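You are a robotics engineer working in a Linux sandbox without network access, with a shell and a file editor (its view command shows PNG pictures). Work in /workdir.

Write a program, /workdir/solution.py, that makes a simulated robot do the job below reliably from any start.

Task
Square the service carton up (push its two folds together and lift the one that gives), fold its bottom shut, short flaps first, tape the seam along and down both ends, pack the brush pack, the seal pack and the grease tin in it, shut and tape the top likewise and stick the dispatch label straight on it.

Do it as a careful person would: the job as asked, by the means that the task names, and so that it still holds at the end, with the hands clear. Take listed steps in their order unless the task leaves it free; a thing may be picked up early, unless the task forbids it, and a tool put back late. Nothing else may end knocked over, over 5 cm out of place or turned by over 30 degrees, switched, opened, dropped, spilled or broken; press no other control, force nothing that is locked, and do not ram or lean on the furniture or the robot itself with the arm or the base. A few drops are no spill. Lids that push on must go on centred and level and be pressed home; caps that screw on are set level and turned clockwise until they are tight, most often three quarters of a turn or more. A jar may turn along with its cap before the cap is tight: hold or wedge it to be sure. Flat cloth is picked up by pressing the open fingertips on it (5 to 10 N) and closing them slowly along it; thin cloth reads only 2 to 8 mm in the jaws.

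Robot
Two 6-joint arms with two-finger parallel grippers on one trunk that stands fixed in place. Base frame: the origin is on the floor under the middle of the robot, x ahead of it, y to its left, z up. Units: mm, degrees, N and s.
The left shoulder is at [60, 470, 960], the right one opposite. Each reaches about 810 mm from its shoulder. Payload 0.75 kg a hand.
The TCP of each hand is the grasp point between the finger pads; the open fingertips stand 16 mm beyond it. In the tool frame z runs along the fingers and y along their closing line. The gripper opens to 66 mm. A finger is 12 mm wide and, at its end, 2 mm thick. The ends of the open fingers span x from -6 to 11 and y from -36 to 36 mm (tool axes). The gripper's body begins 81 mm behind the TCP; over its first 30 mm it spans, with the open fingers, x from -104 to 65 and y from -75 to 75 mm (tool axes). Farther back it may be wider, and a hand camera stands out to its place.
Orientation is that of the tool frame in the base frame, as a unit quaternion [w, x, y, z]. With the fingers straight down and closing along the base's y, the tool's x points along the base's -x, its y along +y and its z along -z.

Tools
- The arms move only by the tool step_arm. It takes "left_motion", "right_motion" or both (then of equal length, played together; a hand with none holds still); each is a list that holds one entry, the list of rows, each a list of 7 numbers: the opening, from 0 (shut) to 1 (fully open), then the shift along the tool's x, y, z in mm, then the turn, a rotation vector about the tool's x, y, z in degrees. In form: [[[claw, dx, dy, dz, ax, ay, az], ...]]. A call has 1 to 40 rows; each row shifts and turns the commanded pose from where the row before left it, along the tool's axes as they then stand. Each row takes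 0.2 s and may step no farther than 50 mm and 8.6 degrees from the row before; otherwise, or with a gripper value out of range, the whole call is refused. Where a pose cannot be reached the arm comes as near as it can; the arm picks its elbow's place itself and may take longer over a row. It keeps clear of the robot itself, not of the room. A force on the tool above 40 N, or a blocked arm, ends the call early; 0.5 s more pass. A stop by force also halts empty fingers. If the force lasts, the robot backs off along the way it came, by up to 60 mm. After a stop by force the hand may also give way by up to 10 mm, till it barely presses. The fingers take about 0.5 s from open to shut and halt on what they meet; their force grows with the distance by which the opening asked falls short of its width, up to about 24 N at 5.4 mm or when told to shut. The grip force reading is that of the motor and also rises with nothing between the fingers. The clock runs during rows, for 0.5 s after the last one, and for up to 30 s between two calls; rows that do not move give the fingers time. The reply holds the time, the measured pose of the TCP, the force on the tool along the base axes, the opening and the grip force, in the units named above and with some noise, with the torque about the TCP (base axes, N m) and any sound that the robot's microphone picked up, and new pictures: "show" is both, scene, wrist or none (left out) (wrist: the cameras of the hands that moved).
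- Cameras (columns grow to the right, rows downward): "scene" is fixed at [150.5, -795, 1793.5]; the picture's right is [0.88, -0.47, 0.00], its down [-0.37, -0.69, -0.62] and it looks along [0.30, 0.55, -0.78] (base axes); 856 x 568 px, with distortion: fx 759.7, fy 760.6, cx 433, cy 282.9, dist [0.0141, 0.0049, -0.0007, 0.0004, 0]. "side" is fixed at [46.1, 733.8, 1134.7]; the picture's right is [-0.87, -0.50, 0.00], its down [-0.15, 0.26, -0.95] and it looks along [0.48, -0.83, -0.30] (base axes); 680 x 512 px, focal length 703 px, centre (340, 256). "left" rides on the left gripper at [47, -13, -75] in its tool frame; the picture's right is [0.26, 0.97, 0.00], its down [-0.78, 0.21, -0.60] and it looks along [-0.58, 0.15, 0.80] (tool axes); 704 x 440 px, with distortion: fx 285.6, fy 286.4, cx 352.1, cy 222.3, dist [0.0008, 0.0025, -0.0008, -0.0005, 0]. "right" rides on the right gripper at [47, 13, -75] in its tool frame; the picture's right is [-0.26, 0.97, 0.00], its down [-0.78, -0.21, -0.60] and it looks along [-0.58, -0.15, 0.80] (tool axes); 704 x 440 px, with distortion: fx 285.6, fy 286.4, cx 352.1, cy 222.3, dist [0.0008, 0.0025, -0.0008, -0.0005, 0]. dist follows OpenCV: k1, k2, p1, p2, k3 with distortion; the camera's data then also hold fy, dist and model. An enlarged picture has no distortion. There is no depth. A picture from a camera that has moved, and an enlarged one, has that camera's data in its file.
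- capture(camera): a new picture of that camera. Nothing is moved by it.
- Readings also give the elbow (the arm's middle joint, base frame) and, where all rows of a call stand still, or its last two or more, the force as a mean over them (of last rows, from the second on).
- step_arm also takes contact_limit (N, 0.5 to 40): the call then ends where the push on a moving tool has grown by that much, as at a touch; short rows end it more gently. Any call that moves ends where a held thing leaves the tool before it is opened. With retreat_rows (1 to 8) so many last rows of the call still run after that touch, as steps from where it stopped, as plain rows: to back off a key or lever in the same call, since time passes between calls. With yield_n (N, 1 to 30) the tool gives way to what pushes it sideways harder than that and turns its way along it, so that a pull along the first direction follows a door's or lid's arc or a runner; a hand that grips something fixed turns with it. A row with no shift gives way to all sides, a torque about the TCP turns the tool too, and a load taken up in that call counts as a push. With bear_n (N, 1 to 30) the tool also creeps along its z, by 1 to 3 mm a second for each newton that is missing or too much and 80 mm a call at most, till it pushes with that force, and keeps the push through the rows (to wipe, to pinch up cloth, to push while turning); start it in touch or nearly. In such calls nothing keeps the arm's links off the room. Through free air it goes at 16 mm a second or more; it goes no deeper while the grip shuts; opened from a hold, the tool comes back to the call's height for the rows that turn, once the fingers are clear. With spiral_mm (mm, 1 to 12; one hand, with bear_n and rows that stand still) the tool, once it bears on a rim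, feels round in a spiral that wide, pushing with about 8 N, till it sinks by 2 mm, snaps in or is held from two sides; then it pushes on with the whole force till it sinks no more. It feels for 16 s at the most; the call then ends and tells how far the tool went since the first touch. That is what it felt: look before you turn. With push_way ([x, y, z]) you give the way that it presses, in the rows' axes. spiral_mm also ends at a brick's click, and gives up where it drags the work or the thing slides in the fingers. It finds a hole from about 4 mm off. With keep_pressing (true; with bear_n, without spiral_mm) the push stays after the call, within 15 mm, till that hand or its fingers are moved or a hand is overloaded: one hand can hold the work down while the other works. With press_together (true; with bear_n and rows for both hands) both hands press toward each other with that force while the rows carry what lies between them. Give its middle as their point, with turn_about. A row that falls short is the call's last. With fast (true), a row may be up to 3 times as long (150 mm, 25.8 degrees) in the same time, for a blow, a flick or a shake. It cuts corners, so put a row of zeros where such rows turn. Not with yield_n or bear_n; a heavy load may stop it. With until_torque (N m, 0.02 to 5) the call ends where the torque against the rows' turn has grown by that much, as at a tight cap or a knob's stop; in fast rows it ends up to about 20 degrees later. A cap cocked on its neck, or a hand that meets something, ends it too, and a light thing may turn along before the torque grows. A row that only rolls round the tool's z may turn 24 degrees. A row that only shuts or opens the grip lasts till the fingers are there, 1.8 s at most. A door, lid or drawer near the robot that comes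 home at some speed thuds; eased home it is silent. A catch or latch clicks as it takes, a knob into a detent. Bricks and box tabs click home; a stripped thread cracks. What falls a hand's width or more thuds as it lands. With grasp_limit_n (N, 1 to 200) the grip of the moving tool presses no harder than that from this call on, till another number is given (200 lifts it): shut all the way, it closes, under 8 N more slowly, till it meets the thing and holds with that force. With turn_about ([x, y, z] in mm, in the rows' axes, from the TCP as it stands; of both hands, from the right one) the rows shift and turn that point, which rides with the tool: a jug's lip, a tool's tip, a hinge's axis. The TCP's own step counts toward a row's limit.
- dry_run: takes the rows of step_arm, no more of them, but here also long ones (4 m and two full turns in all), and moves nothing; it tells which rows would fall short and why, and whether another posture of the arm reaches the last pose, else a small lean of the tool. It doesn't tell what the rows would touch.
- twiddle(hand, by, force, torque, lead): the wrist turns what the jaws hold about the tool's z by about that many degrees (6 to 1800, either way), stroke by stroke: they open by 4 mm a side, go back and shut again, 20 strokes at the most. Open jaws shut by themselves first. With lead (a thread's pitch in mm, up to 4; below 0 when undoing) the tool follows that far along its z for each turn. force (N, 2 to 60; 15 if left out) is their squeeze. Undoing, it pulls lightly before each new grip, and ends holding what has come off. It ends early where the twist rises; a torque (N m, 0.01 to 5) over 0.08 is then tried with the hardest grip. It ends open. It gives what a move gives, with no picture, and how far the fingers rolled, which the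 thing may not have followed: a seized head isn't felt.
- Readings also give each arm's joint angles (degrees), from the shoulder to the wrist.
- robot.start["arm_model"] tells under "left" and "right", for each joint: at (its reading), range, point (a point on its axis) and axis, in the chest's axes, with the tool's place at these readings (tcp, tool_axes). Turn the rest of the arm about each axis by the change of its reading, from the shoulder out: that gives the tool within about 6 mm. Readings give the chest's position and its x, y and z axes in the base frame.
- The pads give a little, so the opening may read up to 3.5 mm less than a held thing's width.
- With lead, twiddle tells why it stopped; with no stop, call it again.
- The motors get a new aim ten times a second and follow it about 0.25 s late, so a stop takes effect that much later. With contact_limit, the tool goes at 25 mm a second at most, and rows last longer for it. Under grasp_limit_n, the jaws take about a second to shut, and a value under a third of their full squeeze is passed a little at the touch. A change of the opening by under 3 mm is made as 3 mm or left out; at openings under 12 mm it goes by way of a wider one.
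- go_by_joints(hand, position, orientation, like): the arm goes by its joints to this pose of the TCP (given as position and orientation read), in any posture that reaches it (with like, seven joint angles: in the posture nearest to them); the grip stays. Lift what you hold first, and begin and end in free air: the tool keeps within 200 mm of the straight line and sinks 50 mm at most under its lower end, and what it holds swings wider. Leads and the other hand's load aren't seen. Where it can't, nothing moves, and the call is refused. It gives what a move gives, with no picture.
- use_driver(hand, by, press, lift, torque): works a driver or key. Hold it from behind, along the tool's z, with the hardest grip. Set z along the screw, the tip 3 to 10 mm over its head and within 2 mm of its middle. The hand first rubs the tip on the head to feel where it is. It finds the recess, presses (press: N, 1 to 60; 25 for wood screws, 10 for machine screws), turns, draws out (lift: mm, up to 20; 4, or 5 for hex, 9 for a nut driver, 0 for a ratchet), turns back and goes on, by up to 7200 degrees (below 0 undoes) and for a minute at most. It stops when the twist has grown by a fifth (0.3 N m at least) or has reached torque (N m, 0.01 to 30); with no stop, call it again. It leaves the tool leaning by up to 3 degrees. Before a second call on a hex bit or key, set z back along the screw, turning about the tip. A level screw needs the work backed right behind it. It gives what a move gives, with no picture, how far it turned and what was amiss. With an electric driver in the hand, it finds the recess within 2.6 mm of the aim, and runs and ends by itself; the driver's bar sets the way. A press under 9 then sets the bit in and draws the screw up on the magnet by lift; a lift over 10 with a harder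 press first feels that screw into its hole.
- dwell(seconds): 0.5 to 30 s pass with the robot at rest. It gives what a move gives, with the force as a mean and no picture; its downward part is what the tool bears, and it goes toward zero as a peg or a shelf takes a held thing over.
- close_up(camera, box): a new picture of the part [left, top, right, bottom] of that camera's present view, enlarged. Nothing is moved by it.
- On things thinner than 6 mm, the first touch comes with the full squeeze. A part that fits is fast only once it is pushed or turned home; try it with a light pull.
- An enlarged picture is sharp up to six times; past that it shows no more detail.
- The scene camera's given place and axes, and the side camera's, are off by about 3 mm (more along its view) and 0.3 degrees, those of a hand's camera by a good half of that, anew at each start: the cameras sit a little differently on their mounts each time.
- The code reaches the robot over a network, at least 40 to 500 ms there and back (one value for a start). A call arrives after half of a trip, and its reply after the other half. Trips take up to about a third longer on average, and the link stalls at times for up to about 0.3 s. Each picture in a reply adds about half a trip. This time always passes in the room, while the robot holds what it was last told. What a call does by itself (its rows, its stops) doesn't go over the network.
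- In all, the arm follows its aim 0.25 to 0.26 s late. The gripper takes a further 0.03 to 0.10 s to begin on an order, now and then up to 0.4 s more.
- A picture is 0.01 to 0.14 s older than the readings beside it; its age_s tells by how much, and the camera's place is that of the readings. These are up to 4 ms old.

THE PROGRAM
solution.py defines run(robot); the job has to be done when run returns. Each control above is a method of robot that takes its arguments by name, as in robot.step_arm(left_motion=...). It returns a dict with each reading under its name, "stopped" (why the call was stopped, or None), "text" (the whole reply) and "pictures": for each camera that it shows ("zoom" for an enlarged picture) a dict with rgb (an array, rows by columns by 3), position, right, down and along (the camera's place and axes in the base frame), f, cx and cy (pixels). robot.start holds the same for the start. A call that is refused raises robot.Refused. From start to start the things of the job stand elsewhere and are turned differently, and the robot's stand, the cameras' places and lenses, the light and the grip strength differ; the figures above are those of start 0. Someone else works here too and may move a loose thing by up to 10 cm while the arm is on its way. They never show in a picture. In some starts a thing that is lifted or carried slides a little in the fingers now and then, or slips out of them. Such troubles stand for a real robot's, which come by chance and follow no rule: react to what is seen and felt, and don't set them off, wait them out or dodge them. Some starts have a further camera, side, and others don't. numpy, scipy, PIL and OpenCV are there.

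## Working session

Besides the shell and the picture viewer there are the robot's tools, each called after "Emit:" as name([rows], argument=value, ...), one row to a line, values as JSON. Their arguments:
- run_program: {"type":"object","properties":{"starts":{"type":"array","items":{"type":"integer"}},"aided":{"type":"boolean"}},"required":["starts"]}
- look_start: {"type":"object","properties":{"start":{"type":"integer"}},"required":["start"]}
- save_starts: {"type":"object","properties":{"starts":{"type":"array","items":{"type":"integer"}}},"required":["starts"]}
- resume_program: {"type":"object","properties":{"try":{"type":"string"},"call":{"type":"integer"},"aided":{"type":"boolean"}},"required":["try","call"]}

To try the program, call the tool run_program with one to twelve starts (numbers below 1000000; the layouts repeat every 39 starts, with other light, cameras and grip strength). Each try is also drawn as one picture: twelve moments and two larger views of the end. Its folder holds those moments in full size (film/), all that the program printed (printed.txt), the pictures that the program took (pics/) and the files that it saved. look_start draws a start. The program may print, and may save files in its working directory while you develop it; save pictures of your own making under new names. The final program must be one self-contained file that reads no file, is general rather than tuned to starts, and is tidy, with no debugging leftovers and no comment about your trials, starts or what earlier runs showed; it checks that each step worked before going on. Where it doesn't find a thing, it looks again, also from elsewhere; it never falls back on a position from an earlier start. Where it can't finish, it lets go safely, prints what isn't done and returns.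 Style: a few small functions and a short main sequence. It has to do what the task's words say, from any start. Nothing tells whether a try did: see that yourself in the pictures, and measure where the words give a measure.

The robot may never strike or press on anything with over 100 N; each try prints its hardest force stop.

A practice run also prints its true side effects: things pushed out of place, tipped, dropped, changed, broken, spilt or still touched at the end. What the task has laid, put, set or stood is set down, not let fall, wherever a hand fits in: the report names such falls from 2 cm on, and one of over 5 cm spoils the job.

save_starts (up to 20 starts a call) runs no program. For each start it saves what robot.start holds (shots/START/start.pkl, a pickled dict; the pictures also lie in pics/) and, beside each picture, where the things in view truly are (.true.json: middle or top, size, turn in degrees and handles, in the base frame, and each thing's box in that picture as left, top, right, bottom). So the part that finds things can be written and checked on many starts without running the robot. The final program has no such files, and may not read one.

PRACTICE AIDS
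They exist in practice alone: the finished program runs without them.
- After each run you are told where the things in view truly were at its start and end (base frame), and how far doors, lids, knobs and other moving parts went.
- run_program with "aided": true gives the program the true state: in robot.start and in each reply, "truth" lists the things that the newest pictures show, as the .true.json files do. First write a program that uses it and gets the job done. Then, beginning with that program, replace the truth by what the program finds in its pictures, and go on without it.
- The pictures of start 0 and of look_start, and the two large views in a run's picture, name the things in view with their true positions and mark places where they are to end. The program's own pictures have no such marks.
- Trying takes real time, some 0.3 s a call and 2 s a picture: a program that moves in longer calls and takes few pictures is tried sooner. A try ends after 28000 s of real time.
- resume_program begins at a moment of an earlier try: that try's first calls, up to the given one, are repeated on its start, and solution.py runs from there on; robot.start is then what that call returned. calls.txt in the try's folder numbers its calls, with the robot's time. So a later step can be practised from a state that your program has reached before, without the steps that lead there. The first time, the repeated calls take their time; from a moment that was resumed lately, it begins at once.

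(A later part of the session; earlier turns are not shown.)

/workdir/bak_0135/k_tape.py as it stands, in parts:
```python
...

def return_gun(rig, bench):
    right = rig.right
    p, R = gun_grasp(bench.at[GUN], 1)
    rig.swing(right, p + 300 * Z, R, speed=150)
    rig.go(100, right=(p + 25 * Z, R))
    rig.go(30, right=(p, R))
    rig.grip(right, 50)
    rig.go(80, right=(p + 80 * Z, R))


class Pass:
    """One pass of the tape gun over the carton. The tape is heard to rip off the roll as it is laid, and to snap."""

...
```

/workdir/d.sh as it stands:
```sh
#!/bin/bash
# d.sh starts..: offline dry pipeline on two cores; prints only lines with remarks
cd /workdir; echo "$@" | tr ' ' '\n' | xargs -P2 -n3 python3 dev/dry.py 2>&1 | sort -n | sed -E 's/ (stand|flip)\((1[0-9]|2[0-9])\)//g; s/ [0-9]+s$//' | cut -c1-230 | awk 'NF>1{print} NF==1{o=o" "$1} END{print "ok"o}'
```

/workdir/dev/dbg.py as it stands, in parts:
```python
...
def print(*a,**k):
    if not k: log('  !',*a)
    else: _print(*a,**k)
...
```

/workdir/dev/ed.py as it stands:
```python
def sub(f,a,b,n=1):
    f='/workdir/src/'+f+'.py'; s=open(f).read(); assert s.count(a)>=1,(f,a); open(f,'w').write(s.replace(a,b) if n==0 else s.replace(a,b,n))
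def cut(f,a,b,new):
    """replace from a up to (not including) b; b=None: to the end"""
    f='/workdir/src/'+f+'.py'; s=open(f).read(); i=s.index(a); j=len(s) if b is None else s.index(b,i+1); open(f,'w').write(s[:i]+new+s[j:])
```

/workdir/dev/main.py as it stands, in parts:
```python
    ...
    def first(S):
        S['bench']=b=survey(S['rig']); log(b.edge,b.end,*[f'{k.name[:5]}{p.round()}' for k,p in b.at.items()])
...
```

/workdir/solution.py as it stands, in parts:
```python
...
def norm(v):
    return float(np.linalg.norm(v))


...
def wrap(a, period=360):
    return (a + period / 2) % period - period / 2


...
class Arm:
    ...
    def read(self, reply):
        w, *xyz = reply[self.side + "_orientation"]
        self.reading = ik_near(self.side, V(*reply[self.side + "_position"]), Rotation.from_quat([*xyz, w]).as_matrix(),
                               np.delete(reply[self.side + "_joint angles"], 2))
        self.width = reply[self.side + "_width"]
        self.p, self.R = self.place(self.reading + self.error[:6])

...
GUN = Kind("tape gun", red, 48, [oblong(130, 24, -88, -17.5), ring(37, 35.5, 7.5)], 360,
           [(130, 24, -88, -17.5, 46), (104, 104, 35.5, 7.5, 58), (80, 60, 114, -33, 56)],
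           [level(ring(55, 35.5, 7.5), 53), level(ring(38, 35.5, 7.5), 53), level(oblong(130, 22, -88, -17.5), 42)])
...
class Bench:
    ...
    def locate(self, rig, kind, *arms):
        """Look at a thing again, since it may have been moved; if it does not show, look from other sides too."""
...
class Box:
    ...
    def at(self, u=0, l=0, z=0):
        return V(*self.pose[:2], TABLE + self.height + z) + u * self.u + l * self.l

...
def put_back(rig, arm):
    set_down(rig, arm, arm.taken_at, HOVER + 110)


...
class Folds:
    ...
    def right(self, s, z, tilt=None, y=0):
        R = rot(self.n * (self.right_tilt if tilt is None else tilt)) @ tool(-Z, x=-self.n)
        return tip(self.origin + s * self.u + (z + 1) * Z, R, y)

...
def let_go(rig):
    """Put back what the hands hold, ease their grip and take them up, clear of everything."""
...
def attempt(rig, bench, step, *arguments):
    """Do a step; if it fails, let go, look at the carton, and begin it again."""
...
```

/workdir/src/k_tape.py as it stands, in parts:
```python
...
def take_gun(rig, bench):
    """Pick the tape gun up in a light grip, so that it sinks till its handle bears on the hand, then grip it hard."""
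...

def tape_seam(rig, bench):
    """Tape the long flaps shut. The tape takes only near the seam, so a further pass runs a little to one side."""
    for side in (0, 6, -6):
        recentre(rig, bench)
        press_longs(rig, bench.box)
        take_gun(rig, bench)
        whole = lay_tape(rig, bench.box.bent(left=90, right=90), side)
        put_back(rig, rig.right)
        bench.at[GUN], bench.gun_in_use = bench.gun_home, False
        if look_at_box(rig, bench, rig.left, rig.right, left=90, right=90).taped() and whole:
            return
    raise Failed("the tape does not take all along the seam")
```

View /workdir/runs/100_start105/film.png

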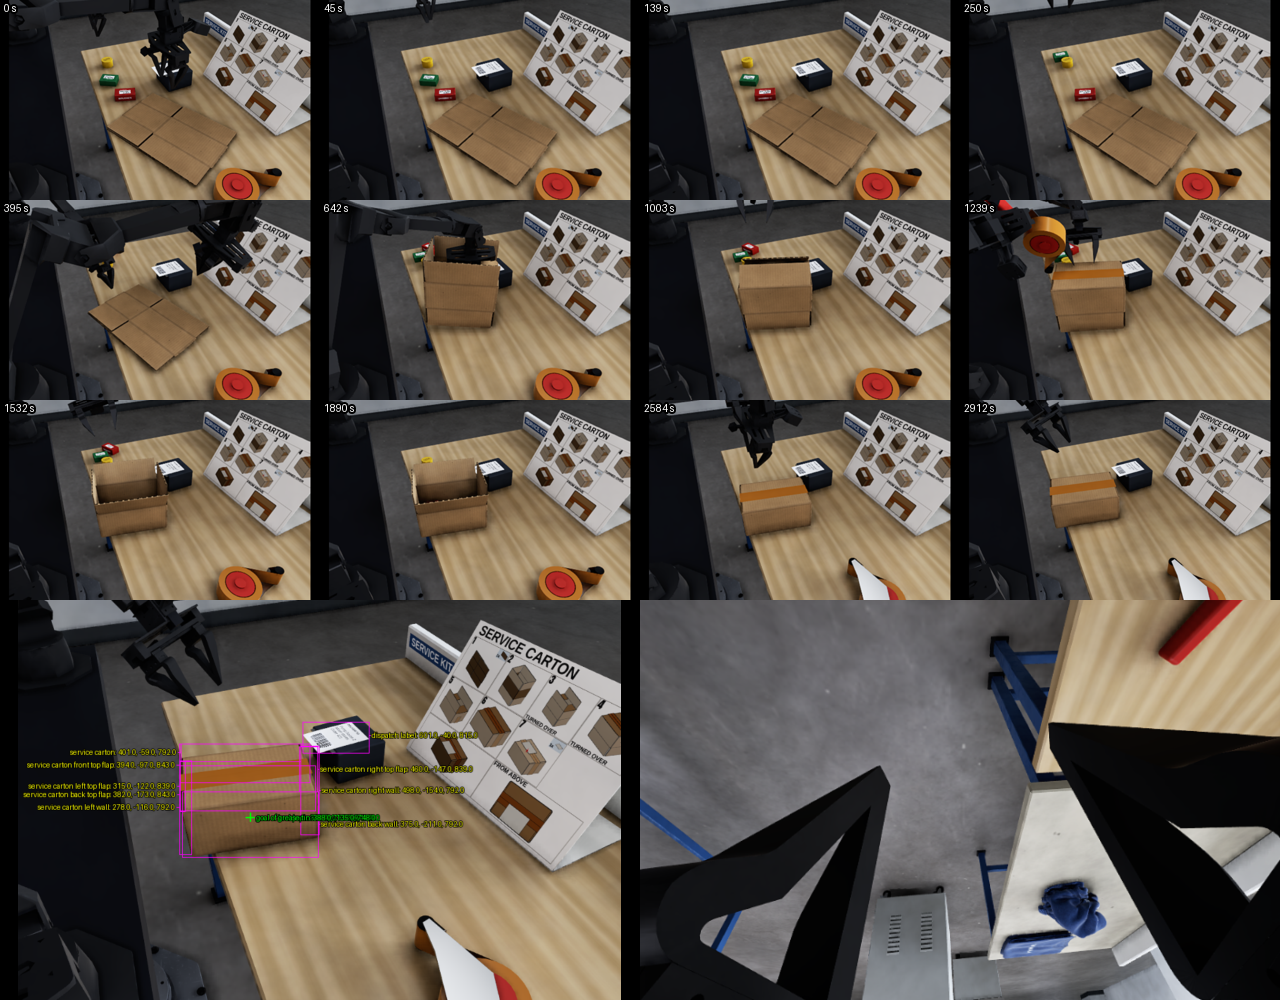

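```bash
cd /workdir; wc -l runs/100_start105/calls.txt; sed -n '770,850p' runs/100_start105/calls.txt | cut -c1-110 | awk '{printf "%s | ", $0} END{print ""}' | cut -c1-3500
```

```text
920 runs/100_start105/calls.txt
770 2510.1 s step_arm | 771 2514.6 s step_arm | 772 2515.8 s go_by_joints | 773 2519.8 s step_arm | 774 2522.3 s step_arm | 775 2523.6 s step_arm | 776 2524.8 s step_arm | 777 2526.5 s step_arm | 778 2529.0 s step_arm | 779 2531.8 s step_arm | 780 2536.1 s step_arm | 781 2537.2 s go_by_joints | 782 2541.7 s step_arm | 783 2543.0 s step_arm | 784 2545.5 s step_arm | 785 2546.7 s step_arm | 786 2555.4 s step_arm | 787 2560.3 s step_arm | 788 2565.7 s step_arm | 789 2567.6 s step_arm | 790 2568.9 s step_arm | 791 2571.7 s step_arm | 792 2573.4 s step_arm | 793 2574.7 s step_arm | 794 2577.3 s step_arm | 795 2584.4 s step_arm | 796 2585.6 s dwell | 797 2585.8 s capture | 798 2586.7 s step_arm | 799 2594.5 s step_arm | 800 2594.7 s close_up | 801 2603.5 s step_arm | 802 2607.1 s step_arm | 803 2608.3 s dwell | 804 2608.4 s capture | 805 2616.8 s step_arm | 806 2619.4 s step_arm | 807 2622.7 s step_arm | 808 2623.6 s step_arm | 809 2630.9 s step_arm | 810 2634.4 s step_arm | 811 2636.8 s step_arm | 812 2639.5 s step_arm | 813 2642.4 s step_arm | 814 2646.7 s step_arm | 815 2647.8 s dwell | 816 2648.0 s capture | 817 2649.2 s step_arm | 818 2654.1 s step_arm | 819 2654.3 s close_up | 820 2659.7 s step_arm | 821 2660.8 s dwell | 822 2661.0 s capture | 823 2662.0 s step_arm | 824 2667.2 s step_arm | 825 2667.4 s close_up | 826 2673.6 s step_arm | 827 2674.8 s dwell | 828 2674.9 s capture | 829 2675.9 s step_arm | 830 2681.8 s step_arm | 831 2681.9 s close_up | 832 2684.2 s step_arm | 833 2685.4 s step_arm | 834 2687.1 s step_arm | 835 2688.6 s step_arm | 836 2691.8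 s step_arm | 837 2693.1 s step_arm | 838 2700.8 s step_arm | 839 2702.0 s dwell | 840 2702.1 s capture | 841 2703.3 s step_arm | 842 2711.0 s step_arm | 843 2711.1 s close_up | 844 2718.5 s step_arm | 845 2719.7 s dwell | 846 2719.8 s capture | 847 2728.4 s step_arm | 848 2731.0 s step_arm | 849 2734.3 s step_arm | 850 2735.2 s step_arm | 
```

```bash
cd /workdir; grep -l "left the tool" runs/0[89]*/log.txt | while read f; do echo $f; grep -B1 "left the tool" $f | grep -v "^  !" | grep "#" | tail -2 | sed 's/  */ /g' | cut -c1-150; done | head -60; cat src/f_survey.py | sed -n 1,131p
```

```text
runs/091_start3/log.txt
#83 take:910 L[376 34 816] e[-3 -1 -5] F[ 1 0 -6] w44.5 b[373 33 803]y-43t0 
#84 shift_pack:940 L[375 34 867] e[-2 0 2] F[0 1 1] w26.5 b[375 31 755]y-40t0 STOP stopped in row 3 (left hand): the held thing left the tool; the com
runs/092_start13/log.txt
#696 set_down:998 R[ 507 -609 1042] e[ 1 1 -8] F[11 -4 -2] w21.9 gun77 roller[-294 -349 122] t3 
#697 set_down:999 R[ 511 -606 906] e[ 5 4 115] F[-3 1 -1] w0.0 gun-159 roller[ -81 -317 72] t176 STOP stopped in row 13 (right hand): the held thing l
runs/092_start19/log.txt
#259 take_gun:1376 R[ 413 -649 828] e[ -6 6 -12] F[ 5 -4 -8] w22.0 gun80 roller[-291 -444 -161] t3 
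#261 take_gun:1378 R[ 413 -650 963] e[ 0 -1 -87] F[0 0 1] w0.0 STOP stopped in row 9 (right hand): the held thing left the tool; the commanded pose is
runs/092_start9/log.txt
#872 take_gun:1371 R[ 476 -675 763] e[3 1 2] F[-6 2 4] w49.8 
#874 take_gun:1376 R[ 469 -677 836] e[-4 -1 -4] F[1 0 0] w0.0 gun79 roller[-355 -437 -225] t0 STOP stopped in row 12 (right hand): the held thing left
runs/095_start19/log.txt
#475 take:1013 L[325 99 768] e[ 0 -1 1] F[ 2 -2 3] w65.9 s[324 98 753]y174t0 
#477 take:1018 L[326 102 815] e[ 1 2 -2] F[ 2 -3 0] w31.7 s[323 101 753]y173t0 STOP stopped in row 4 (left hand): the held thing left the tool; the co
runs/096_start2/log.txt
#676 take:1033 L[269 104 814] e[ 1 0 -3] F[ 0 0 -6] w51.0 s[265 105 801]y55t0 
#677 set_down:1039 L[270 105 877] e[1 1 3] F[-1 2 0] w27.4 s[270 105 753]y44t0 STOP stopped in row 4 (left hand): the held thing left the tool; the co
runs/096_start6/log.txt
#334 set_down:1040 R[ 351 -684 1146] e[ -2 -3 -14] F[ -4 6 -10] w21.8 gun77 roller[-276 -339 152] t3 
#335 set_down:1041 R[ 360 -679 938] e[ 7 2 147] F[ 0 -1 0] w0.0 gun98 roller[-377 -462 -162] t90 STOP stopped in row 17 (right hand): the held thing l
runs/097_start49/log.txt
#532 take:1043 R[289 11 810] e[ 1 -1 -7] F[ 0 -1 -5] w51.2 s[294 8 799]y179t1 
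#533 put_in:1686 R[287 9 932] e[ 20 32 -117] F[ -6 -11 -4] w33.7 STOP stopped in row 9 (right hand): the held thing left the tool; the commanded pose 
runs/097_start53/log.txt
#742 set_down:1050 R[ 491 -305 1182] e[ 41 325 22] F[-2 0 -1] w0.0 STOP stopped in row 27 (right hand): the held thing left the tool; the commanded po
LOOKS = {   # camera place, point of the table that it looks at, roll
    "left": [((330, 330, 1110), (480, 260), 0), ((370, 200, 1100), (440, 100), 70), ((260, 120, 1040), (720, -100), 80),
             ((350, 60, 1090), (560, -120), 0), ((300, 20, 1120), (380, -80), -60), ((400, 130, 1060), (680, -60), -80),
             ((250, 230, 1090), (640, 20), -30), ((330, 200, 1030), (560, 60), 20)],
    "right": [((330, -560, 1110), (500, -560), 0), ((400, -420, 1100), (460, -400), -70),
              ((260, -330, 1040), (720, -150), -80), ((380, -150, 1090), (560, -50), 0), ((300, -80, 1120), (380, -50), 60),
              ((400, -260, 1060), (680, -100), 80), ((250, -400, 1090), (640, -200), 30), ((330, -220, 1030), (560, -120), -20)]}


def look_around(rig, shift):
    """Pictures of the whole table from both hands, which also serve to calibrate the arms."""
    rig.park(rig.left, rig.right)
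    views = [rig.overview()]
    for side, arm in rig.arms.items():
        for place, target, roll in LOOKS[side]:
            rig.swing(arm, arm.solve(*eye(V(*place) - shift * X, V(*target, TABLE), roll + shift / 2)))
            views.append(rig.view(arm))
        rig.park(arm)
    errors = calibrate(views)
    for name in list(errors):
        errors[name + " wood"] = wood_tone([v.correct(errors) for v in views if v.name == name])
    rig.set_errors(errors)
    return [v.correct(rig.errors) for v in views]


def view_from_above(rig, arm, point, side=0):
    """A picture of a place from a hand that stays raised beside it; side turns the stand about the place."""
    out, height = unit((SHOULDER[arm.side] - point) * V(1, 1, 0)), max(1120, point[2] + 260)
    stands = (eye(V(*(point + back * rot(Z * side * k) @ out)[:2], height), point, roll)
              for k in (1, .7, .4, 0) for back in (*range(130, 500, 20), 60, 1) for roll in (0, 40, -40, 80, -80))
    arm.opening = 66
    rig.swing(arm, next((arm.solve(*pose) for pose in stands if arm.reaches(*pose, False, 8)), arm.q))
    return rig.view(arm)


def views_of(rig, arms, point, size, sides=(0,)):
    """Pictures of a place from these hands and from the fixed camera, which the right arm makes way for."""
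    for arm in arms:
        rig.rise(arm)
    views = [view_from_above(rig, rig.right, point, side) for side in sides if rig.right in arms]
    rig.park(rig.right)
    views += [rig.overview(point, size)]
    return views + [view_from_above(rig, rig.left, point, side) for side in sides if rig.left in arms]


def hand_points(p, R, width=0):
    """Points on the outside of a hand: fingers, rail, the two cameras and the motor."""
    w = width / 2
    parts = [((-6, 10), (w + 2,), (-16,)), ((-10, 13), (w + 9,), (0,)), ((-14, 16), (w + 16,), (15,)),
             ((-24, 25), (w + 30,), (50,)), ((-28, 25), (0, 40, 75), (65, 95)), ((-104, -65), (22,), (90, 130)),
             ((65,), (30,), (65, 90)), ((-25, 25), (25,), (150, 200))]
    points = [(x, s * y, -b) for part in parts for x, y, b in itertools.product(*part) for s in (1, -1)]
    return p + np.array(points) @ R.T


def distance(points, pose, blocks):
    """Least distance from the points to the blocks (length, width, x, y, height) of a thing at that pose."""
    own, b = (points - V(*pose[:2], TABLE)) @ rot(Z * pose[2]), np.array(blocks, float)
    out = np.dstack([np.abs(own[:, None, :2] - b[:, 2:4]) - b[:, :2] / 2, own[:, None, 2] - b[:, 4]])
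    return (np.linalg.norm(np.maximum(out, 0), axis=2) + np.minimum(out.max(2), 0)).min()


def patch(pose, length, width, z=5):
    """Points that cover an oblong on the table."""
    grid = itertools.product(np.linspace(-.5, .5, int(length / 25) + 2), np.linspace(-.5, .5, int(width / 25) + 2))
    return placed(np.array([(length * i, width * j, z) for i, j in grid]), pose)


def seek(kind, views, point, span):
    """Find a thing near a point; a pack may be hidden by the carton in all views but one."""
    singles = [[v] for v in views[::-1] if v.name != "scene" and kind in PACKS]
    poses = (kind.find(some, point[:2] - span, point[:2] + span) for some in (views, *singles))
    return next((pose for pose in poses if pose is not None), None)


class Bench:
    """Where the things lie on the table. The carton is first among them, then a lying tube, then an upright box."""

    REGIONS = {GUN: ((250, -900), (750, -330)), LEAFLET: ((570, -450), (900, 0)), FLAT: ((220, -550), (750, 0))}

    def __init__(self, views):
        (self.edge, self.end), self.at = table_corner(views), {}
        self.tube = self.box = None
        for kind in (GUN, LEAFLET, FLAT, LABEL, *PACKS):
            self.at[kind] = kind.find(views, *self.REGIONS.get(kind, ((200, -300), (750, 500))))
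            if self.at[kind] is None:
                raise Failed(f"the {kind.name} is not to be seen")
        self.gun_home, self.gun_in_use = self.at[GUN], False

    def locate(self, rig, kind, *arms):
        """Look at a thing again, since it may have been moved; if it does not show, look from other sides too."""
        point, views = V(*self.at[kind][:2], TABLE + kind.height), []
        for side, span in ((0, 125), (50, 200), (-50, 350)):
            helpers = [arm for arm in rig.arms.values() if arm not in arms and side and kind in PACKS]
            views += views_of(rig, (*arms, *helpers), point, 2 * span + 250, (side,))
            rig.park(*helpers)
            pose = seek(kind, views, point, span)
            if pose is not None:
                self.at[kind] = pose
                return pose
        raise Failed(f"the {kind.name} is not to be seen")

    def confirm(self, rig, kind, arm):
        """With the hand just before a thing, make sure that it has not been moved while the arm was on its way."""
        was, pose, opening = self.at[kind][:2], (arm.p, arm.R, arm.q[4] < 0), arm.opening
        now = seek(kind, [rig.view(arm), rig.overview(V(*was, TABLE), 550)], was, 125)
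        if now is None or norm(now[:2] - was) > 15:
            if norm(self.locate(rig, kind, arm)[:2] - was) > 9:
                raise Failed(f"the {kind.name} has been moved")
            arm.opening = opening
            rig.hover(arm, *pose)

    def gap(self, points, kinds=(GUN, LEAFLET, LABEL)):
        """Least distance from the points to these things and to the robot's own slab."""
        return min([distance(points, (0, 0, 0), [(360, 1300, 0, 0, 93)])]
                   + [distance(points, self.at[k], k.blocks) for k in kinds if k in self.at])

    def in_the_way(self, points, margin):
        return {k for k in PACKS if k in self.at and distance(points, self.at[k], k.blocks) < margin}


def survey(rig):
    """Find everything; if something does not show, look again from other places."""
    for shift in (0, 30):
        try:
            return Bench(look_around(rig, shift))
        except Failed as trouble:
            print(f"{trouble}; looking again")
    return Bench(look_around(rig, 60))
```

```bash
cd /workdir; cat > /tmp/e.py <<'E'
exec(open('/workdir/dev/ed.py').read())
sub('k_tape','''def tape_seam(rig, bench):''','''def return_gun(rig, bench):
    """Put the tape gun back; if it has slipped from the hand and lies elsewhere, pick it up again first."""
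    if rig.right.taken_at is None:
        off = bench.locate(rig, GUN, rig.right) - bench.gun_home
        if norm(off[:2]) > 30 or abs(wrap(off[2])) > 15:
            take_gun(rig, bench)
    if rig.right.taken_at is not None:
        put_back(rig, rig.right)
    bench.at[GUN], bench.gun_in_use = bench.gun_home, False


def tape_seam(rig, bench):''')
sub('k_tape','''        put_back(rig, rig.right)
        bench.at[GUN], bench.gun_in_use = bench.gun_home, False
        if look''','''        try:
            attempt(rig, bench, return_gun)
        except Failed as trouble:
            print(f"Not done: putting the tape gun back, as {trouble}.")
            let_go(rig)
        if look''')
E
python3 /tmp/e.py; tail -32 src/k_tape.py; cat src/[a-z]_*.py > solution.py; python3 -m py_compile solution.py; ./d.sh 0 22
```

```text
    rig.go(80, left=[aside(box), aside(box, z=50)])
    return whole


def return_gun(rig, bench):
    """Put the tape gun back; if it has slipped from the hand and lies elsewhere, pick it up again first."""
    if rig.right.taken_at is None:
        off = bench.locate(rig, GUN, rig.right) - bench.gun_home
        if norm(off[:2]) > 30 or abs(wrap(off[2])) > 15:
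            take_gun(rig, bench)
    if rig.right.taken_at is not None:
        put_back(rig, rig.right)
    bench.at[GUN], bench.gun_in_use = bench.gun_home, False


def tape_seam(rig, bench):
    """Tape the long flaps shut. The tape takes only near the seam, so a further pass runs a little to one side."""
    for side in (0, 6, -6):
        recentre(rig, bench)
        press_longs(rig, bench.box)
        take_gun(rig, bench)
        whole = lay_tape(rig, bench.box.bent(left=90, right=90), side)
        try:
            attempt(rig, bench, return_gun)
        except Failed as trouble:
            print(f"Not done: putting the tape gun back, as {trouble}.")
            let_go(rig)
        if look_at_box(rig, bench, rig.left, rig.right, left=90, right=90).taped() and whole:
            return
    raise Failed("the tape does not take all along the seam")


ok 0: 22:
```

```bash
cd /workdir; cp solution.py bak/final_101.py
```

```text
(no output)
```

Emit:
run_program(starts=[118,123,124,130,132,136,137,141,145,147,153,154])

```text
start 118: the program ran to its end; ended at 2546 s after 801 calls; force stops 0; side effects: none; picture: runs/101_start118/film.png
truly, at the start (base frame, mm): service carton middle [435.0, -66.0, 742.0], turned -100.0 degrees; brush pack middle [335.0, 120.0, 755.0], turned 16.0 degrees; service carton inside top [391.0, -58.0, 818.0], turned -100.0 degrees; seal pack middle [433.0, 399.0, 753.0], turned -142.0 degrees; grease tin middle [553.0, 334.0, 757.0], turned 23.0 degrees; dispatch label middle [525.0, 218.0, 815.0], turned -91.0 degrees; service carton front bottom flap middle [348.0, -51.0, 742.0], turned to 0.0 degrees (shut 90.0, open 0.0); service carton left bottom flap middle [358.0, -17.0, 748.0], turned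 to 0.0 degrees (shut 90.0, open 0.0); service carton back bottom flap middle [322.0, -199.0, 751.0], turned to 0.0 degrees (shut 90.0, open 0.0); label feeder middle [551.0, 217.0, 777.0], turned -91.0 degrees; service carton left wall middle [441.0, -31.0, 748.0], turned to 2.0 degrees (shut 90.0, open 0.0); service carton right bottom flap middle [320.0, -234.0, 744.0], turned to -0.0 degrees (shut 90.0, open 0.0); service carton back wall middle [410.0, -214.0, 751.0], turned to 178.0 degrees (shut 90.0, open 0.0); service carton right wall middle [404.0, -249.0, 744.0], turned to 2.0 degrees (shut 90.0, open 0.0); service carton left top flap middle [525.0, -46.0, 748.0], turned to 0.0 degrees (shut 90.0, open 0.0); service carton front top flap middle [523.0, -81.0, 742.0], turned to 0.0 degrees (shut 90.0, open 0.0)
truly, at the end (base frame, mm): service carton middle [411.0, -98.0, 792.0], turned -8.0 degrees; brush pack middle [332.0, -141.0, 762.0], turned 81.0 degrees; service carton inside top [400.0, -174.0, 748.0], turned -8.0 degrees; seal pack middle [470.0, -155.0, 760.0], turned -98.0 degrees; grease tin middle [401.0, -140.0, 760.0], turned 167.0 degrees; dispatch label middle [391.0, -143.0, 845.0], turned -99.0 degrees; service carton front top flap middle [405.0, -136.0, 843.0], turned to 90.3 degrees (shut 90.0, open 0.0); service carton left top flap middle [327.0, -163.0, 839.0], turned to 90.0 degrees (shut 90.0, open 0.0); service carton back top flap middle [395.0, -212.0, 843.0], turned to 90.1 degrees (shut 90.0, open 0.0); service carton right top flap middle [473.0, -185.0, 839.0], turned to 90.0 degrees (shut 90.0, open 0.0); service carton left wall middle [289.0, -158.0, 792.0], turned to 89.7 degrees (shut 90.0, open 0.0); service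 carton back wall middle [389.0, -250.0, 792.0], turned to 90.3 degrees (shut 90.0, open 0.0); service carton front bottom flap middle [405.0, -136.0, 742.0], turned to 90.0 degrees (shut 90.0, open 0.0); service carton left bottom flap middle [327.0, -163.0, 745.0], turned to 89.7 degrees (shut 90.0, open 0.0); service carton right wall middle [511.0, -190.0, 792.0], turned to 89.7 degrees (shut 90.0, open 0.0); service carton back bottom flap middle [395.0, -212.0, 742.0], turned to 90.0 degrees (shut 90.0, open 0.0)
truly, parts that move: service carton front bottom flap turns from 90 (shut) to 0 (open) degrees: 0 at the start, -1.4 to 90.4 on the way, 90 at the end; service carton left bottom flap turns from 90 (shut) to 0 (open) degrees: 0 at the start, 0 to 128.6 on the way, 89.7 at the end; service carton back bottom flap turns from 90 (shut) to 0 (open) degrees: 0 at the start, -17.2 to 90.4 on the way, 90 at the end; service carton left wall turns from 90 (shut) to 0 (open) degrees: 2 at the start, 2 to 131 on the way, 89.7 at the end; service carton right bottom flap turns from 90 (shut) to 0 (open) degrees: -0 at the start, -0 to 133.5 on the way, 89.7 at the end; service carton back wall turns from 90 (shut) to 0 (open) degrees: 178 at the start, 49 to 178 on the way, 90.3 at the end; service carton right wall turns from 90 (shut) to 0 (open) degrees: 2 at the start, 2 to 131 on the way, 89.7 at the end; service carton left top flap turns from 90 (shut) to 0 (open) degrees: 0 at the start, 0 to 133.2 on the way, 90 at the end
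a move was stopped: stopped in row 15 (right hand): the held thing left the tool; the commanded pose is now the measured one; trying again
the brush pack has been moved; trying again
The carton is packed, taped and labelled.

start 123: the program ran to its end; ended at 1443 s after 435 calls; force stops 1, the hardest at 42 N; side effects: none; picture: runs/101_start123/film.png
truly, at the start (base frame, mm): service carton middle [426.0, -293.0, 742.0], turned -101.0 degrees; brush pack middle [390.0, 146.0, 755.0], turned 69.0 degrees; service carton inside top [383.0, -284.0, 818.0], turned -101.0 degrees; seal pack middle [292.0, -101.0, 753.0], turned 168.0 degrees; grease tin middle [292.0, 79.0, 757.0], turned -111.0 degrees; dispatch label middle [440.0, -50.0, 815.0], turned -90.0 degrees; service carton front bottom flap middle [339.0, -276.0, 742.0], turned to 0.0 degrees (shut 90.0, open 0.0); service carton left bottom flap middle [350.0, -242.0, 748.0], turned to 0.0 degrees (shut 90.0, open 0.0); service carton back bottom flap middle [311.0, -423.0, 751.0], turned to 0.0 degrees (shut 90.0, open 0.0); label feeder middle [466.0, -50.0, 777.0], turned -90.0 degrees; service carton right bottom flap middle [308.0, -458.0, 744.0], turned to -0.0 degrees (shut 90.0, open 0.0); service carton left wall middle [433.0, -258.0, 748.0], turned to 2.0 degrees (shut 90.0, open 0.0); service carton back wall middle [398.0, -440.0, 751.0], turned to 178.0 degrees (shut 90.0, open 0.0); service carton right wall middle [391.0, -474.0, 744.0], turned to 2.0 degrees (shut 90.0, open 0.0); service carton front top flap middle [514.0, -309.0, 742.0], turned to 0.0 degrees (shut 90.0, open 0.0); service carton left top flap middle [516.0, -274.0, 748.0], turned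 to 0.0 degrees (shut 90.0, open 0.0)
truly, at the end (base frame, mm): service carton middle [419.0, -124.0, 854.0], turned -92.0 degrees; brush pack middle [390.0, 146.0, 755.0], turned 69.0 degrees; service carton inside top [460.0, -202.0, 853.0], turned -92.0 degrees; seal pack middle [366.0, 272.0, 753.0], turned -179.0 degrees; grease tin middle [292.0, 79.0, 757.0], turned -111.0 degrees; dispatch label middle [440.0, -50.0, 815.0], turned -90.0 degrees; service carton right top flap middle [331.0, -199.0, 965.0], turned to 0.1 degrees (shut 90.0, open 0.0); service carton right wall middle [416.0, -202.0, 965.0], turned to 89.2 degrees (shut 90.0, open 0.0); service carton back top flap middle [324.0, -271.0, 854.0], turned to 4.9 degrees (shut 90.0, open 0.0); service carton front top flap middle [330.0, -121.0, 854.0], turned to 1.3 degrees (shut 90.0, open 0.0); service carton right bottom flap middle [463.0, -204.0, 927.0], turned to 89.9 degrees (shut 90.0, open 0.0); service carton back wall middle [413.0, -277.0, 853.0], turned to 90.8 degrees (shut 90.0, open 0.0); service carton front bottom flap middle [468.0, -164.0, 853.0], turned to 90.2 degrees (shut 90.0, open 0.0); service carton back bottom flap middle [465.0, -241.0, 854.0], turned to 90.2 degrees (shut 90.0, open 0.0); label feeder middle [466.0, -50.0, 777.0], turned -90.0 degrees; service carton left top flap middle [331.0, -196.0, 743.0], turned to 1.3 degrees (shut 90.0, open 0.0)
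truly, parts that move: service carton front bottom flap turns from 90 (shut) to 0 (open) degrees: 0 at the start, -12.8 to 90.4 on the way, 90.2 at the end; service carton left bottom flap turns from 90 (shut) to 0 (open) degrees: 0 at the start, 0 to 130 on the way, 89.9 at the end; service carton back bottom flap turns from 90 (shut) to 0 (open) degrees: 0 at the start, -17.1 to 90.4 on the way, 90.2 at the end; service carton right bottom flap turns from 90 (shut) to 0 (open) degrees: -0 at the start, -0 to 133.9 on the way, 89.9 at the end; service carton left wall turns from 90 (shut) to 0 (open) degrees: 2 at the start, 2 to 135 on the way, 89.2 at the end; service carton back wall turns from 90 (shut) to 0 (open) degrees: 178 at the start, 45 to 178 on the way, 90.8 at the end; service carton right wall turns from 90 (shut) to 0 (open) degrees: 2 at the start, 2 to 135 on the way, 89.2 at the end; service carton front top flap turns from 90 (shut) to 0 (open) degrees: 0 at the start, -0.2 to 11.7 on the way, 1.3 at the end
a move was stopped: out of reach; trying again
a move was stopped: out of reach; trying again
a move was stopped: stopped in row 5 (right hand): the force on the tool passed its limit at 42 N (the readings are from after the stop); the commanded pose is now the measured one; trying again
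Stopped: a move was stopped: out of reach. Not done: turning the carton over, opening the top wide, packing the brush pack, packing the seal pack, packing the grease tin, folding the top's short flaps, folding the top's long flaps, taping the top, sticking the label on.

start 124: the program ran to its end; ended at 2797 s after 824 calls; force stops 1, the hardest at 40 N; side effects: none; picture: runs/101_start124/film.png
truly, at the start (base frame, mm): service carton middle [460.0, -196.0, 742.0], turned -98.0 degrees; brush pack middle [350.0, 64.0, 755.0], turned -108.0 degrees; service carton inside top [416.0, -190.0, 818.0], turned -98.0 degrees; seal pack middle [415.0, 264.0, 753.0], turned 115.0 degrees; grease tin middle [592.0, 222.0, 757.0], turned 180.0 degrees; dispatch label middle [452.0, 76.0, 815.0], turned -81.0 degrees; service carton left bottom flap middle [381.0, -150.0, 748.0], turned to 0.0 degrees (shut 90.0, open 0.0); service carton front bottom flap middle [372.0, -184.0, 742.0], turned to 0.0 degrees (shut 90.0, open 0.0); service carton left wall middle [465.0, -162.0, 748.0], turned to 2.0 degrees (shut 90.0, open 0.0); service carton back bottom flap middle [351.0, -332.0, 751.0], turned to 0.0 degrees (shut 90.0, open 0.0); label feeder middle [478.0, 80.0, 777.0], turned -81.0 degrees; service carton left top flap middle [549.0, -173.0, 748.0], turned to 0.0 degrees (shut 90.0, open 0.0); service carton back wall middle [439.0, -345.0, 751.0], turned to 178.0 degrees (shut 90.0, open 0.0); service carton right bottom flap middle [350.0, -368.0, 744.0], turned to -0.0 degrees (shut 90.0, open 0.0); service carton front top flap middle [548.0, -209.0, 742.0], turned to 0.0 degrees (shut 90.0, open 0.0); service carton right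 wall middle [434.0, -380.0, 744.0], turned to 2.0 degrees (shut 90.0, open 0.0)
truly, at the end (base frame, mm): service carton middle [402.0, -112.0, 792.0], turned -11.0 degrees; brush pack middle [315.0, -156.0, 762.0], turned -107.0 degrees; service carton inside top [387.0, -187.0, 748.0], turned -11.0 degrees; seal pack middle [470.0, -175.0, 760.0], turned -93.0 degrees; grease tin middle [393.0, -157.0, 760.0], turned -39.0 degrees; dispatch label middle [385.0, -164.0, 845.0], turned -101.0 degrees; service carton front top flap middle [395.0, -149.0, 843.0], turned to 90.3 degrees (shut 90.0, open 0.0); service carton left top flap middle [315.0, -173.0, 839.0], turned to 90.0 degrees (shut 90.0, open 0.0); service carton back top flap middle [380.0, -225.0, 843.0], turned to 90.1 degrees (shut 90.0, open 0.0); service carton right top flap middle [459.0, -202.0, 839.0], turned to 90.0 degrees (shut 90.0, open 0.0); service carton left wall middle [278.0, -165.0, 792.0], turned to 90.0 degrees (shut 90.0, open 0.0); service carton back wall middle [372.0, -262.0, 792.0], turned to 90.0 degrees (shut 90.0, open 0.0); service carton left bottom flap middle [315.0, -173.0, 745.0], turned to 89.7 degrees (shut 90.0, open 0.0); service carton front bottom flap middle [395.0, -149.0, 742.0], turned to 90.0 degrees (shut 90.0, open 0.0); service carton right wall middle [497.0, -209.0, 792.0], turned to 90.0 degrees (shut 90.0, open 0.0); service carton back bottom flap middle [380.0, -225.0, 742.0], turned to 90.0 degrees (shut 90.0, open 0.0)
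truly, parts that move: service carton left bottom flap turns from 90 (shut) to 0 (open) degrees: 0 at the start, 0 to 123.3 on the way, 89.7 at the end; service carton front bottom flap turns from 90 (shut) to 0 (open) degrees: 0 at the start, -1.5 to 90.3 on the way, 90 at the end; service carton left wall turns from 90 (shut) to 0 (open) degrees: 2 at the start, 2 to 130.8 on the way, 90 at the end; service carton back bottom flap turns from 90 (shut) to 0 (open) degrees: 0 at the start, -14.6 to 90.3 on the way, 90 at the end; service carton left top flap turns from 90 (shut) to 0 (open) degrees: 0 at the start, 0 to 125.6 on the way, 90 at the end; service carton back wall turns from 90 (shut) to 0 (open) degrees: 178 at the start, 49.2 to 178 on the way, 90 at the end; service carton right bottom flap turns from 90 (shut) to 0 (open) degrees: -0 at the start, -0 to 133 on the way, 89.7 at the end; service carton front top flap turns from 90 (shut) to 0 (open) degrees: 0 at the start, -45.3 to 90.4 on the way, 90.3 at the end
a move was stopped: stopped in row 8 (left hand): the force on the tool passed its limit at 40 N (the readings are from after the stop); the commanded pose is now the measured one; trying again
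The carton is packed, taped and labelled.

start 130: the program ran to its end; ended at 1067 s after 311 calls; force stops 0; side effects: none; picture: runs/101_start130/film.png
truly, at the start (base frame, mm): service carton middle [412.0, -256.0, 742.0], turned -75.0 degrees; brush pack middle [445.0, -44.0, 755.0], turned 57.0 degrees; service carton inside top [369.0, -268.0, 818.0], turned -75.0 degrees; seal pack middle [606.0, 123.0, 753.0], turned -166.0 degrees; grease tin middle [468.0, 61.0, 757.0], turned 131.0 degrees; dispatch label middle [574.0, -10.0, 815.0], turned -111.0 degrees; service carton back bottom flap middle [365.0, -424.0, 751.0], turned to 0.0 degrees (shut 90.0, open 0.0); service carton back wall middle [451.0, -401.0, 751.0], turned to 178.0 degrees (shut 90.0, open 0.0); service carton right bottom flap middle [378.0, -457.0, 744.0], turned to -0.0 degrees (shut 90.0, open 0.0); service carton right wall middle [460.0, -435.0, 744.0], turned to 2.0 degrees (shut 90.0, open 0.0); service carton front bottom flap middle [326.0, -279.0, 742.0], turned to 0.0 degrees (shut 90.0, open 0.0); service carton left bottom flap middle [321.0, -244.0, 748.0], turned to 0.0 degrees (shut 90.0, open 0.0); service carton back top flap middle [537.0, -378.0, 751.0], turned to 0.0 degrees (shut 90.0, open 0.0); service carton left wall middle [403.0, -222.0, 748.0], turned to 2.0 degrees (shut 90.0, open 0.0); service carton right top flap middle [542.0, -413.0, 744.0], turned to -0.0 degrees (shut 90.0, open 0.0); service carton front top flap middle [498.0, -233.0, 742.0], turned to 0.0 degrees (shut 90.0, open 0.0)
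truly, at the end (base frame, mm): service carton middle [480.0, -107.0, 866.0], turned 149.0 degrees; brush pack middle [388.0, 273.0, 755.0], turned -1.0 degrees; service carton inside top [440.0, -172.0, 911.0], turned 149.0 degrees; seal pack middle [606.0, 123.0, 753.0], turned -166.0 degrees; grease tin middle [468.0, 61.0, 757.0], turned 131.0 degrees; dispatch label middle [574.0, -10.0, 815.0], turned -111.0 degrees; service carton back bottom flap middle [396.0, -239.0, 955.0], turned to -4.3 degrees (shut 90.0, open 0.0); service carton front bottom flap middle [464.0, -133.0, 940.0], turned to 52.9 degrees (shut 90.0, open 0.0); service carton left bottom flap middle [502.0, -209.0, 915.0], turned to 88.0 degrees (shut 90.0, open 0.0); service carton right bottom flap middle [375.0, -133.0, 916.0], turned to 86.3 degrees (shut 90.0, open 0.0); service carton back wall middle [397.0, -236.0, 866.0], turned to 91.2 degrees (shut 90.0, open 0.0); service carton right wall middle [343.0, -113.0, 866.0], turned to 88.8 degrees (shut 90.0, open 0.0); service carton left wall middle [534.0, -230.0, 866.0], turned to 88.8 degrees (shut 90.0, open 0.0); service carton back top flap middle [398.0, -235.0, 778.0], turned to 1.1 degrees (shut 90.0, open 0.0); service carton right top flap middle [343.0, -113.0, 782.0], turned to 0.0 degrees (shut 90.0, open 0.0); service carton front top flap middle [480.0, -107.0, 778.0], turned to 1.5 degrees (shut 90.0, open 0.0)
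truly, parts that move: service carton back bottom flap turns from 90 (shut) to 0 (open) degrees: 0 at the start, -16.4 to 0 on the way, -4.3 at the end; service carton back wall turns from 90 (shut) to 0 (open) degrees: 178 at the start, 51.9 to 178 on the way, 91.2 at the end; service carton right bottom flap turns from 90 (shut) to 0 (open) degrees: -0 at the start, -0.1 to 132.6 on the way, 86.3 at the end; service carton right wall turns from 90 (shut) to 0 (open) degrees: 2 at the start, 2 to 128.1 on the way, 88.8 at the end; service carton front bottom flap turns from 90 (shut) to 0 (open) degrees: 0 at the start, -1.6 to 90.3 on the way, 52.9 at the end; service carton left bottom flap turns from 90 (shut) to 0 (open) degrees: 0 at the start, 0 to 133.8 on the way, 88 at the end; service carton back top flap turns from 90 (shut) to 0 (open) degrees: 0 at the start, -1.9 to 2.1 on the way, 1.1 at the end; service carton left wall turns from 90 (shut) to 0 (open) degrees: 2 at the start, 2 to 128.1 on the way, 88.8 at the end
the left arm cannot reach [474. -69. 924.]; trying again
the left arm cannot reach [475. -70. 920.]; trying again
the left arm cannot reach [474. -69. 927.]; trying again
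Stopped: the left arm cannot reach [474. -69. 929.]. Not done: folding the bottom's long flaps, taping the bottom, turning the carton over, opening the top wide, packing the brush pack, packing the seal pack, packing the grease tin, folding the top's short flaps, folding the top's long flaps, taping the top, sticking the label on.

start 132: the program ran to its end; ended at 1504 s after 461 calls; force stops 4, the hardest at 48 N; side effects: none; picture: runs/101_start132/film.png
truly, at the start (base frame, mm): service carton middle [495.0, -100.0, 742.0], turned -103.0 degrees; brush pack middle [362.0, 147.0, 755.0], turned -49.0 degrees; service carton inside top [452.0, -90.0, 818.0], turned -103.0 degrees; seal pack middle [409.0, 282.0, 753.0], turned -6.0 degrees; grease tin middle [364.0, 364.0, 757.0], turned -124.0 degrees; dispatch label middle [564.0, 152.0, 815.0], turned -83.0 degrees; service carton back bottom flap middle [374.0, -225.0, 751.0], turned to 0.0 degrees (shut 90.0, open 0.0); service carton front bottom flap middle [409.0, -79.0, 742.0], turned to 0.0 degrees (shut 90.0, open 0.0); service carton left bottom flap middle [421.0, -46.0, 748.0], turned to 0.0 degrees (shut 90.0, open 0.0); service carton right bottom flap middle [370.0, -260.0, 744.0], turned to -0.0 degrees (shut 90.0, open 0.0); label feeder middle [589.0, 155.0, 777.0], turned -83.0 degrees; service carton back wall middle [460.0, -246.0, 751.0], turned to 178.0 degrees (shut 90.0, open 0.0); service carton left wall middle [503.0, -66.0, 748.0], turned to 2.0 degrees (shut 90.0, open 0.0); service carton back top flap middle [547.0, -267.0, 751.0], turned to 0.0 degrees (shut 90.0, open 0.0); service carton front top flap middle [582.0, -121.0, 742.0], turned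 to 0.0 degrees (shut 90.0, open 0.0); service carton left top flap middle [586.0, -86.0, 748.0], turned to 0.0 degrees (shut 90.0, open 0.0)
truly, at the end (base frame, mm): service carton middle [354.0, -113.0, 792.0], turned -16.0 degrees; brush pack middle [384.0, 432.0, 755.0], turned 2.0 degrees; service carton inside top [333.0, -187.0, 748.0], turned -16.0 degrees; seal pack middle [409.0, 282.0, 753.0], turned -6.0 degrees; grease tin middle [364.0, 364.0, 757.0], turned -124.0 degrees; dispatch label middle [564.0, 152.0, 815.0], turned -83.0 degrees; service carton back top flap middle [320.0, -240.0, 874.0], turned to 35.0 degrees (shut 90.0, open 0.0); service carton front top flap middle [352.0, -119.0, 881.0], turned to 9.1 degrees (shut 90.0, open 0.0); service carton right top flap middle [441.0, -217.0, 877.0], turned to 1.2 degrees (shut 90.0, open 0.0); service carton left top flap middle [226.0, -157.0, 877.0], turned to 0.0 degrees (shut 90.0, open 0.0); service carton back wall middle [314.0, -261.0, 792.0], turned to 91.2 degrees (shut 90.0, open 0.0); service carton right wall middle [442.0, -218.0, 792.0], turned to 88.8 degrees (shut 90.0, open 0.0); service carton left wall middle [226.0, -157.0, 792.0], turned to 88.8 degrees (shut 90.0, open 0.0); service carton back bottom flap middle [325.0, -225.0, 742.0], turned to 90.1 degrees (shut 90.0, open 0.0); service carton right bottom flap middle [405.0, -208.0, 746.0], turned to 89.8 degrees (shut 90.0, open 0.0); service carton left bottom flap middle [263.0, -166.0, 746.0], turned to 89.8 degrees (shut 90.0, open 0.0)
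truly, parts that move: service carton back bottom flap turns from 90 (shut) to 0 (open) degrees: 0 at the start, -9.7 to 90.3 on the way, 90.1 at the end; service carton front bottom flap turns from 90 (shut) to 0 (open) degrees: 0 at the start, -1.5 to 90.3 on the way, 90.1 at the end; service carton left bottom flap turns from 90 (shut) to 0 (open) degrees: 0 at the start, 0 to 123.3 on the way, 89.8 at the end; service carton right bottom flap turns from 90 (shut) to 0 (open) degrees: -0 at the start, -0 to 134.4 on the way, 89.8 at the end; service carton back wall turns from 90 (shut) to 0 (open) degrees: 178 at the start, 50.4 to 178 on the way, 91.2 at the end; service carton left wall turns from 90 (shut) to 0 (open) degrees: 2 at the start, 2 to 129.6 on the way, 88.8 at the end; service carton back top flap turns from 90 (shut) to 0 (open) degrees: 0 at the start, -2.4 to 66.5 on the way, 35 at the end; service carton front top flap turns from 90 (shut) to 0 (open) degrees: 0 at the start, -0.2 to 23.7 on the way, 9.1 at the end
a move was stopped: stopped in row 6 (right hand): the force on the tool passed its limit at 48 N (the readings are from after the stop); the commanded pose is now the measured one; trying again
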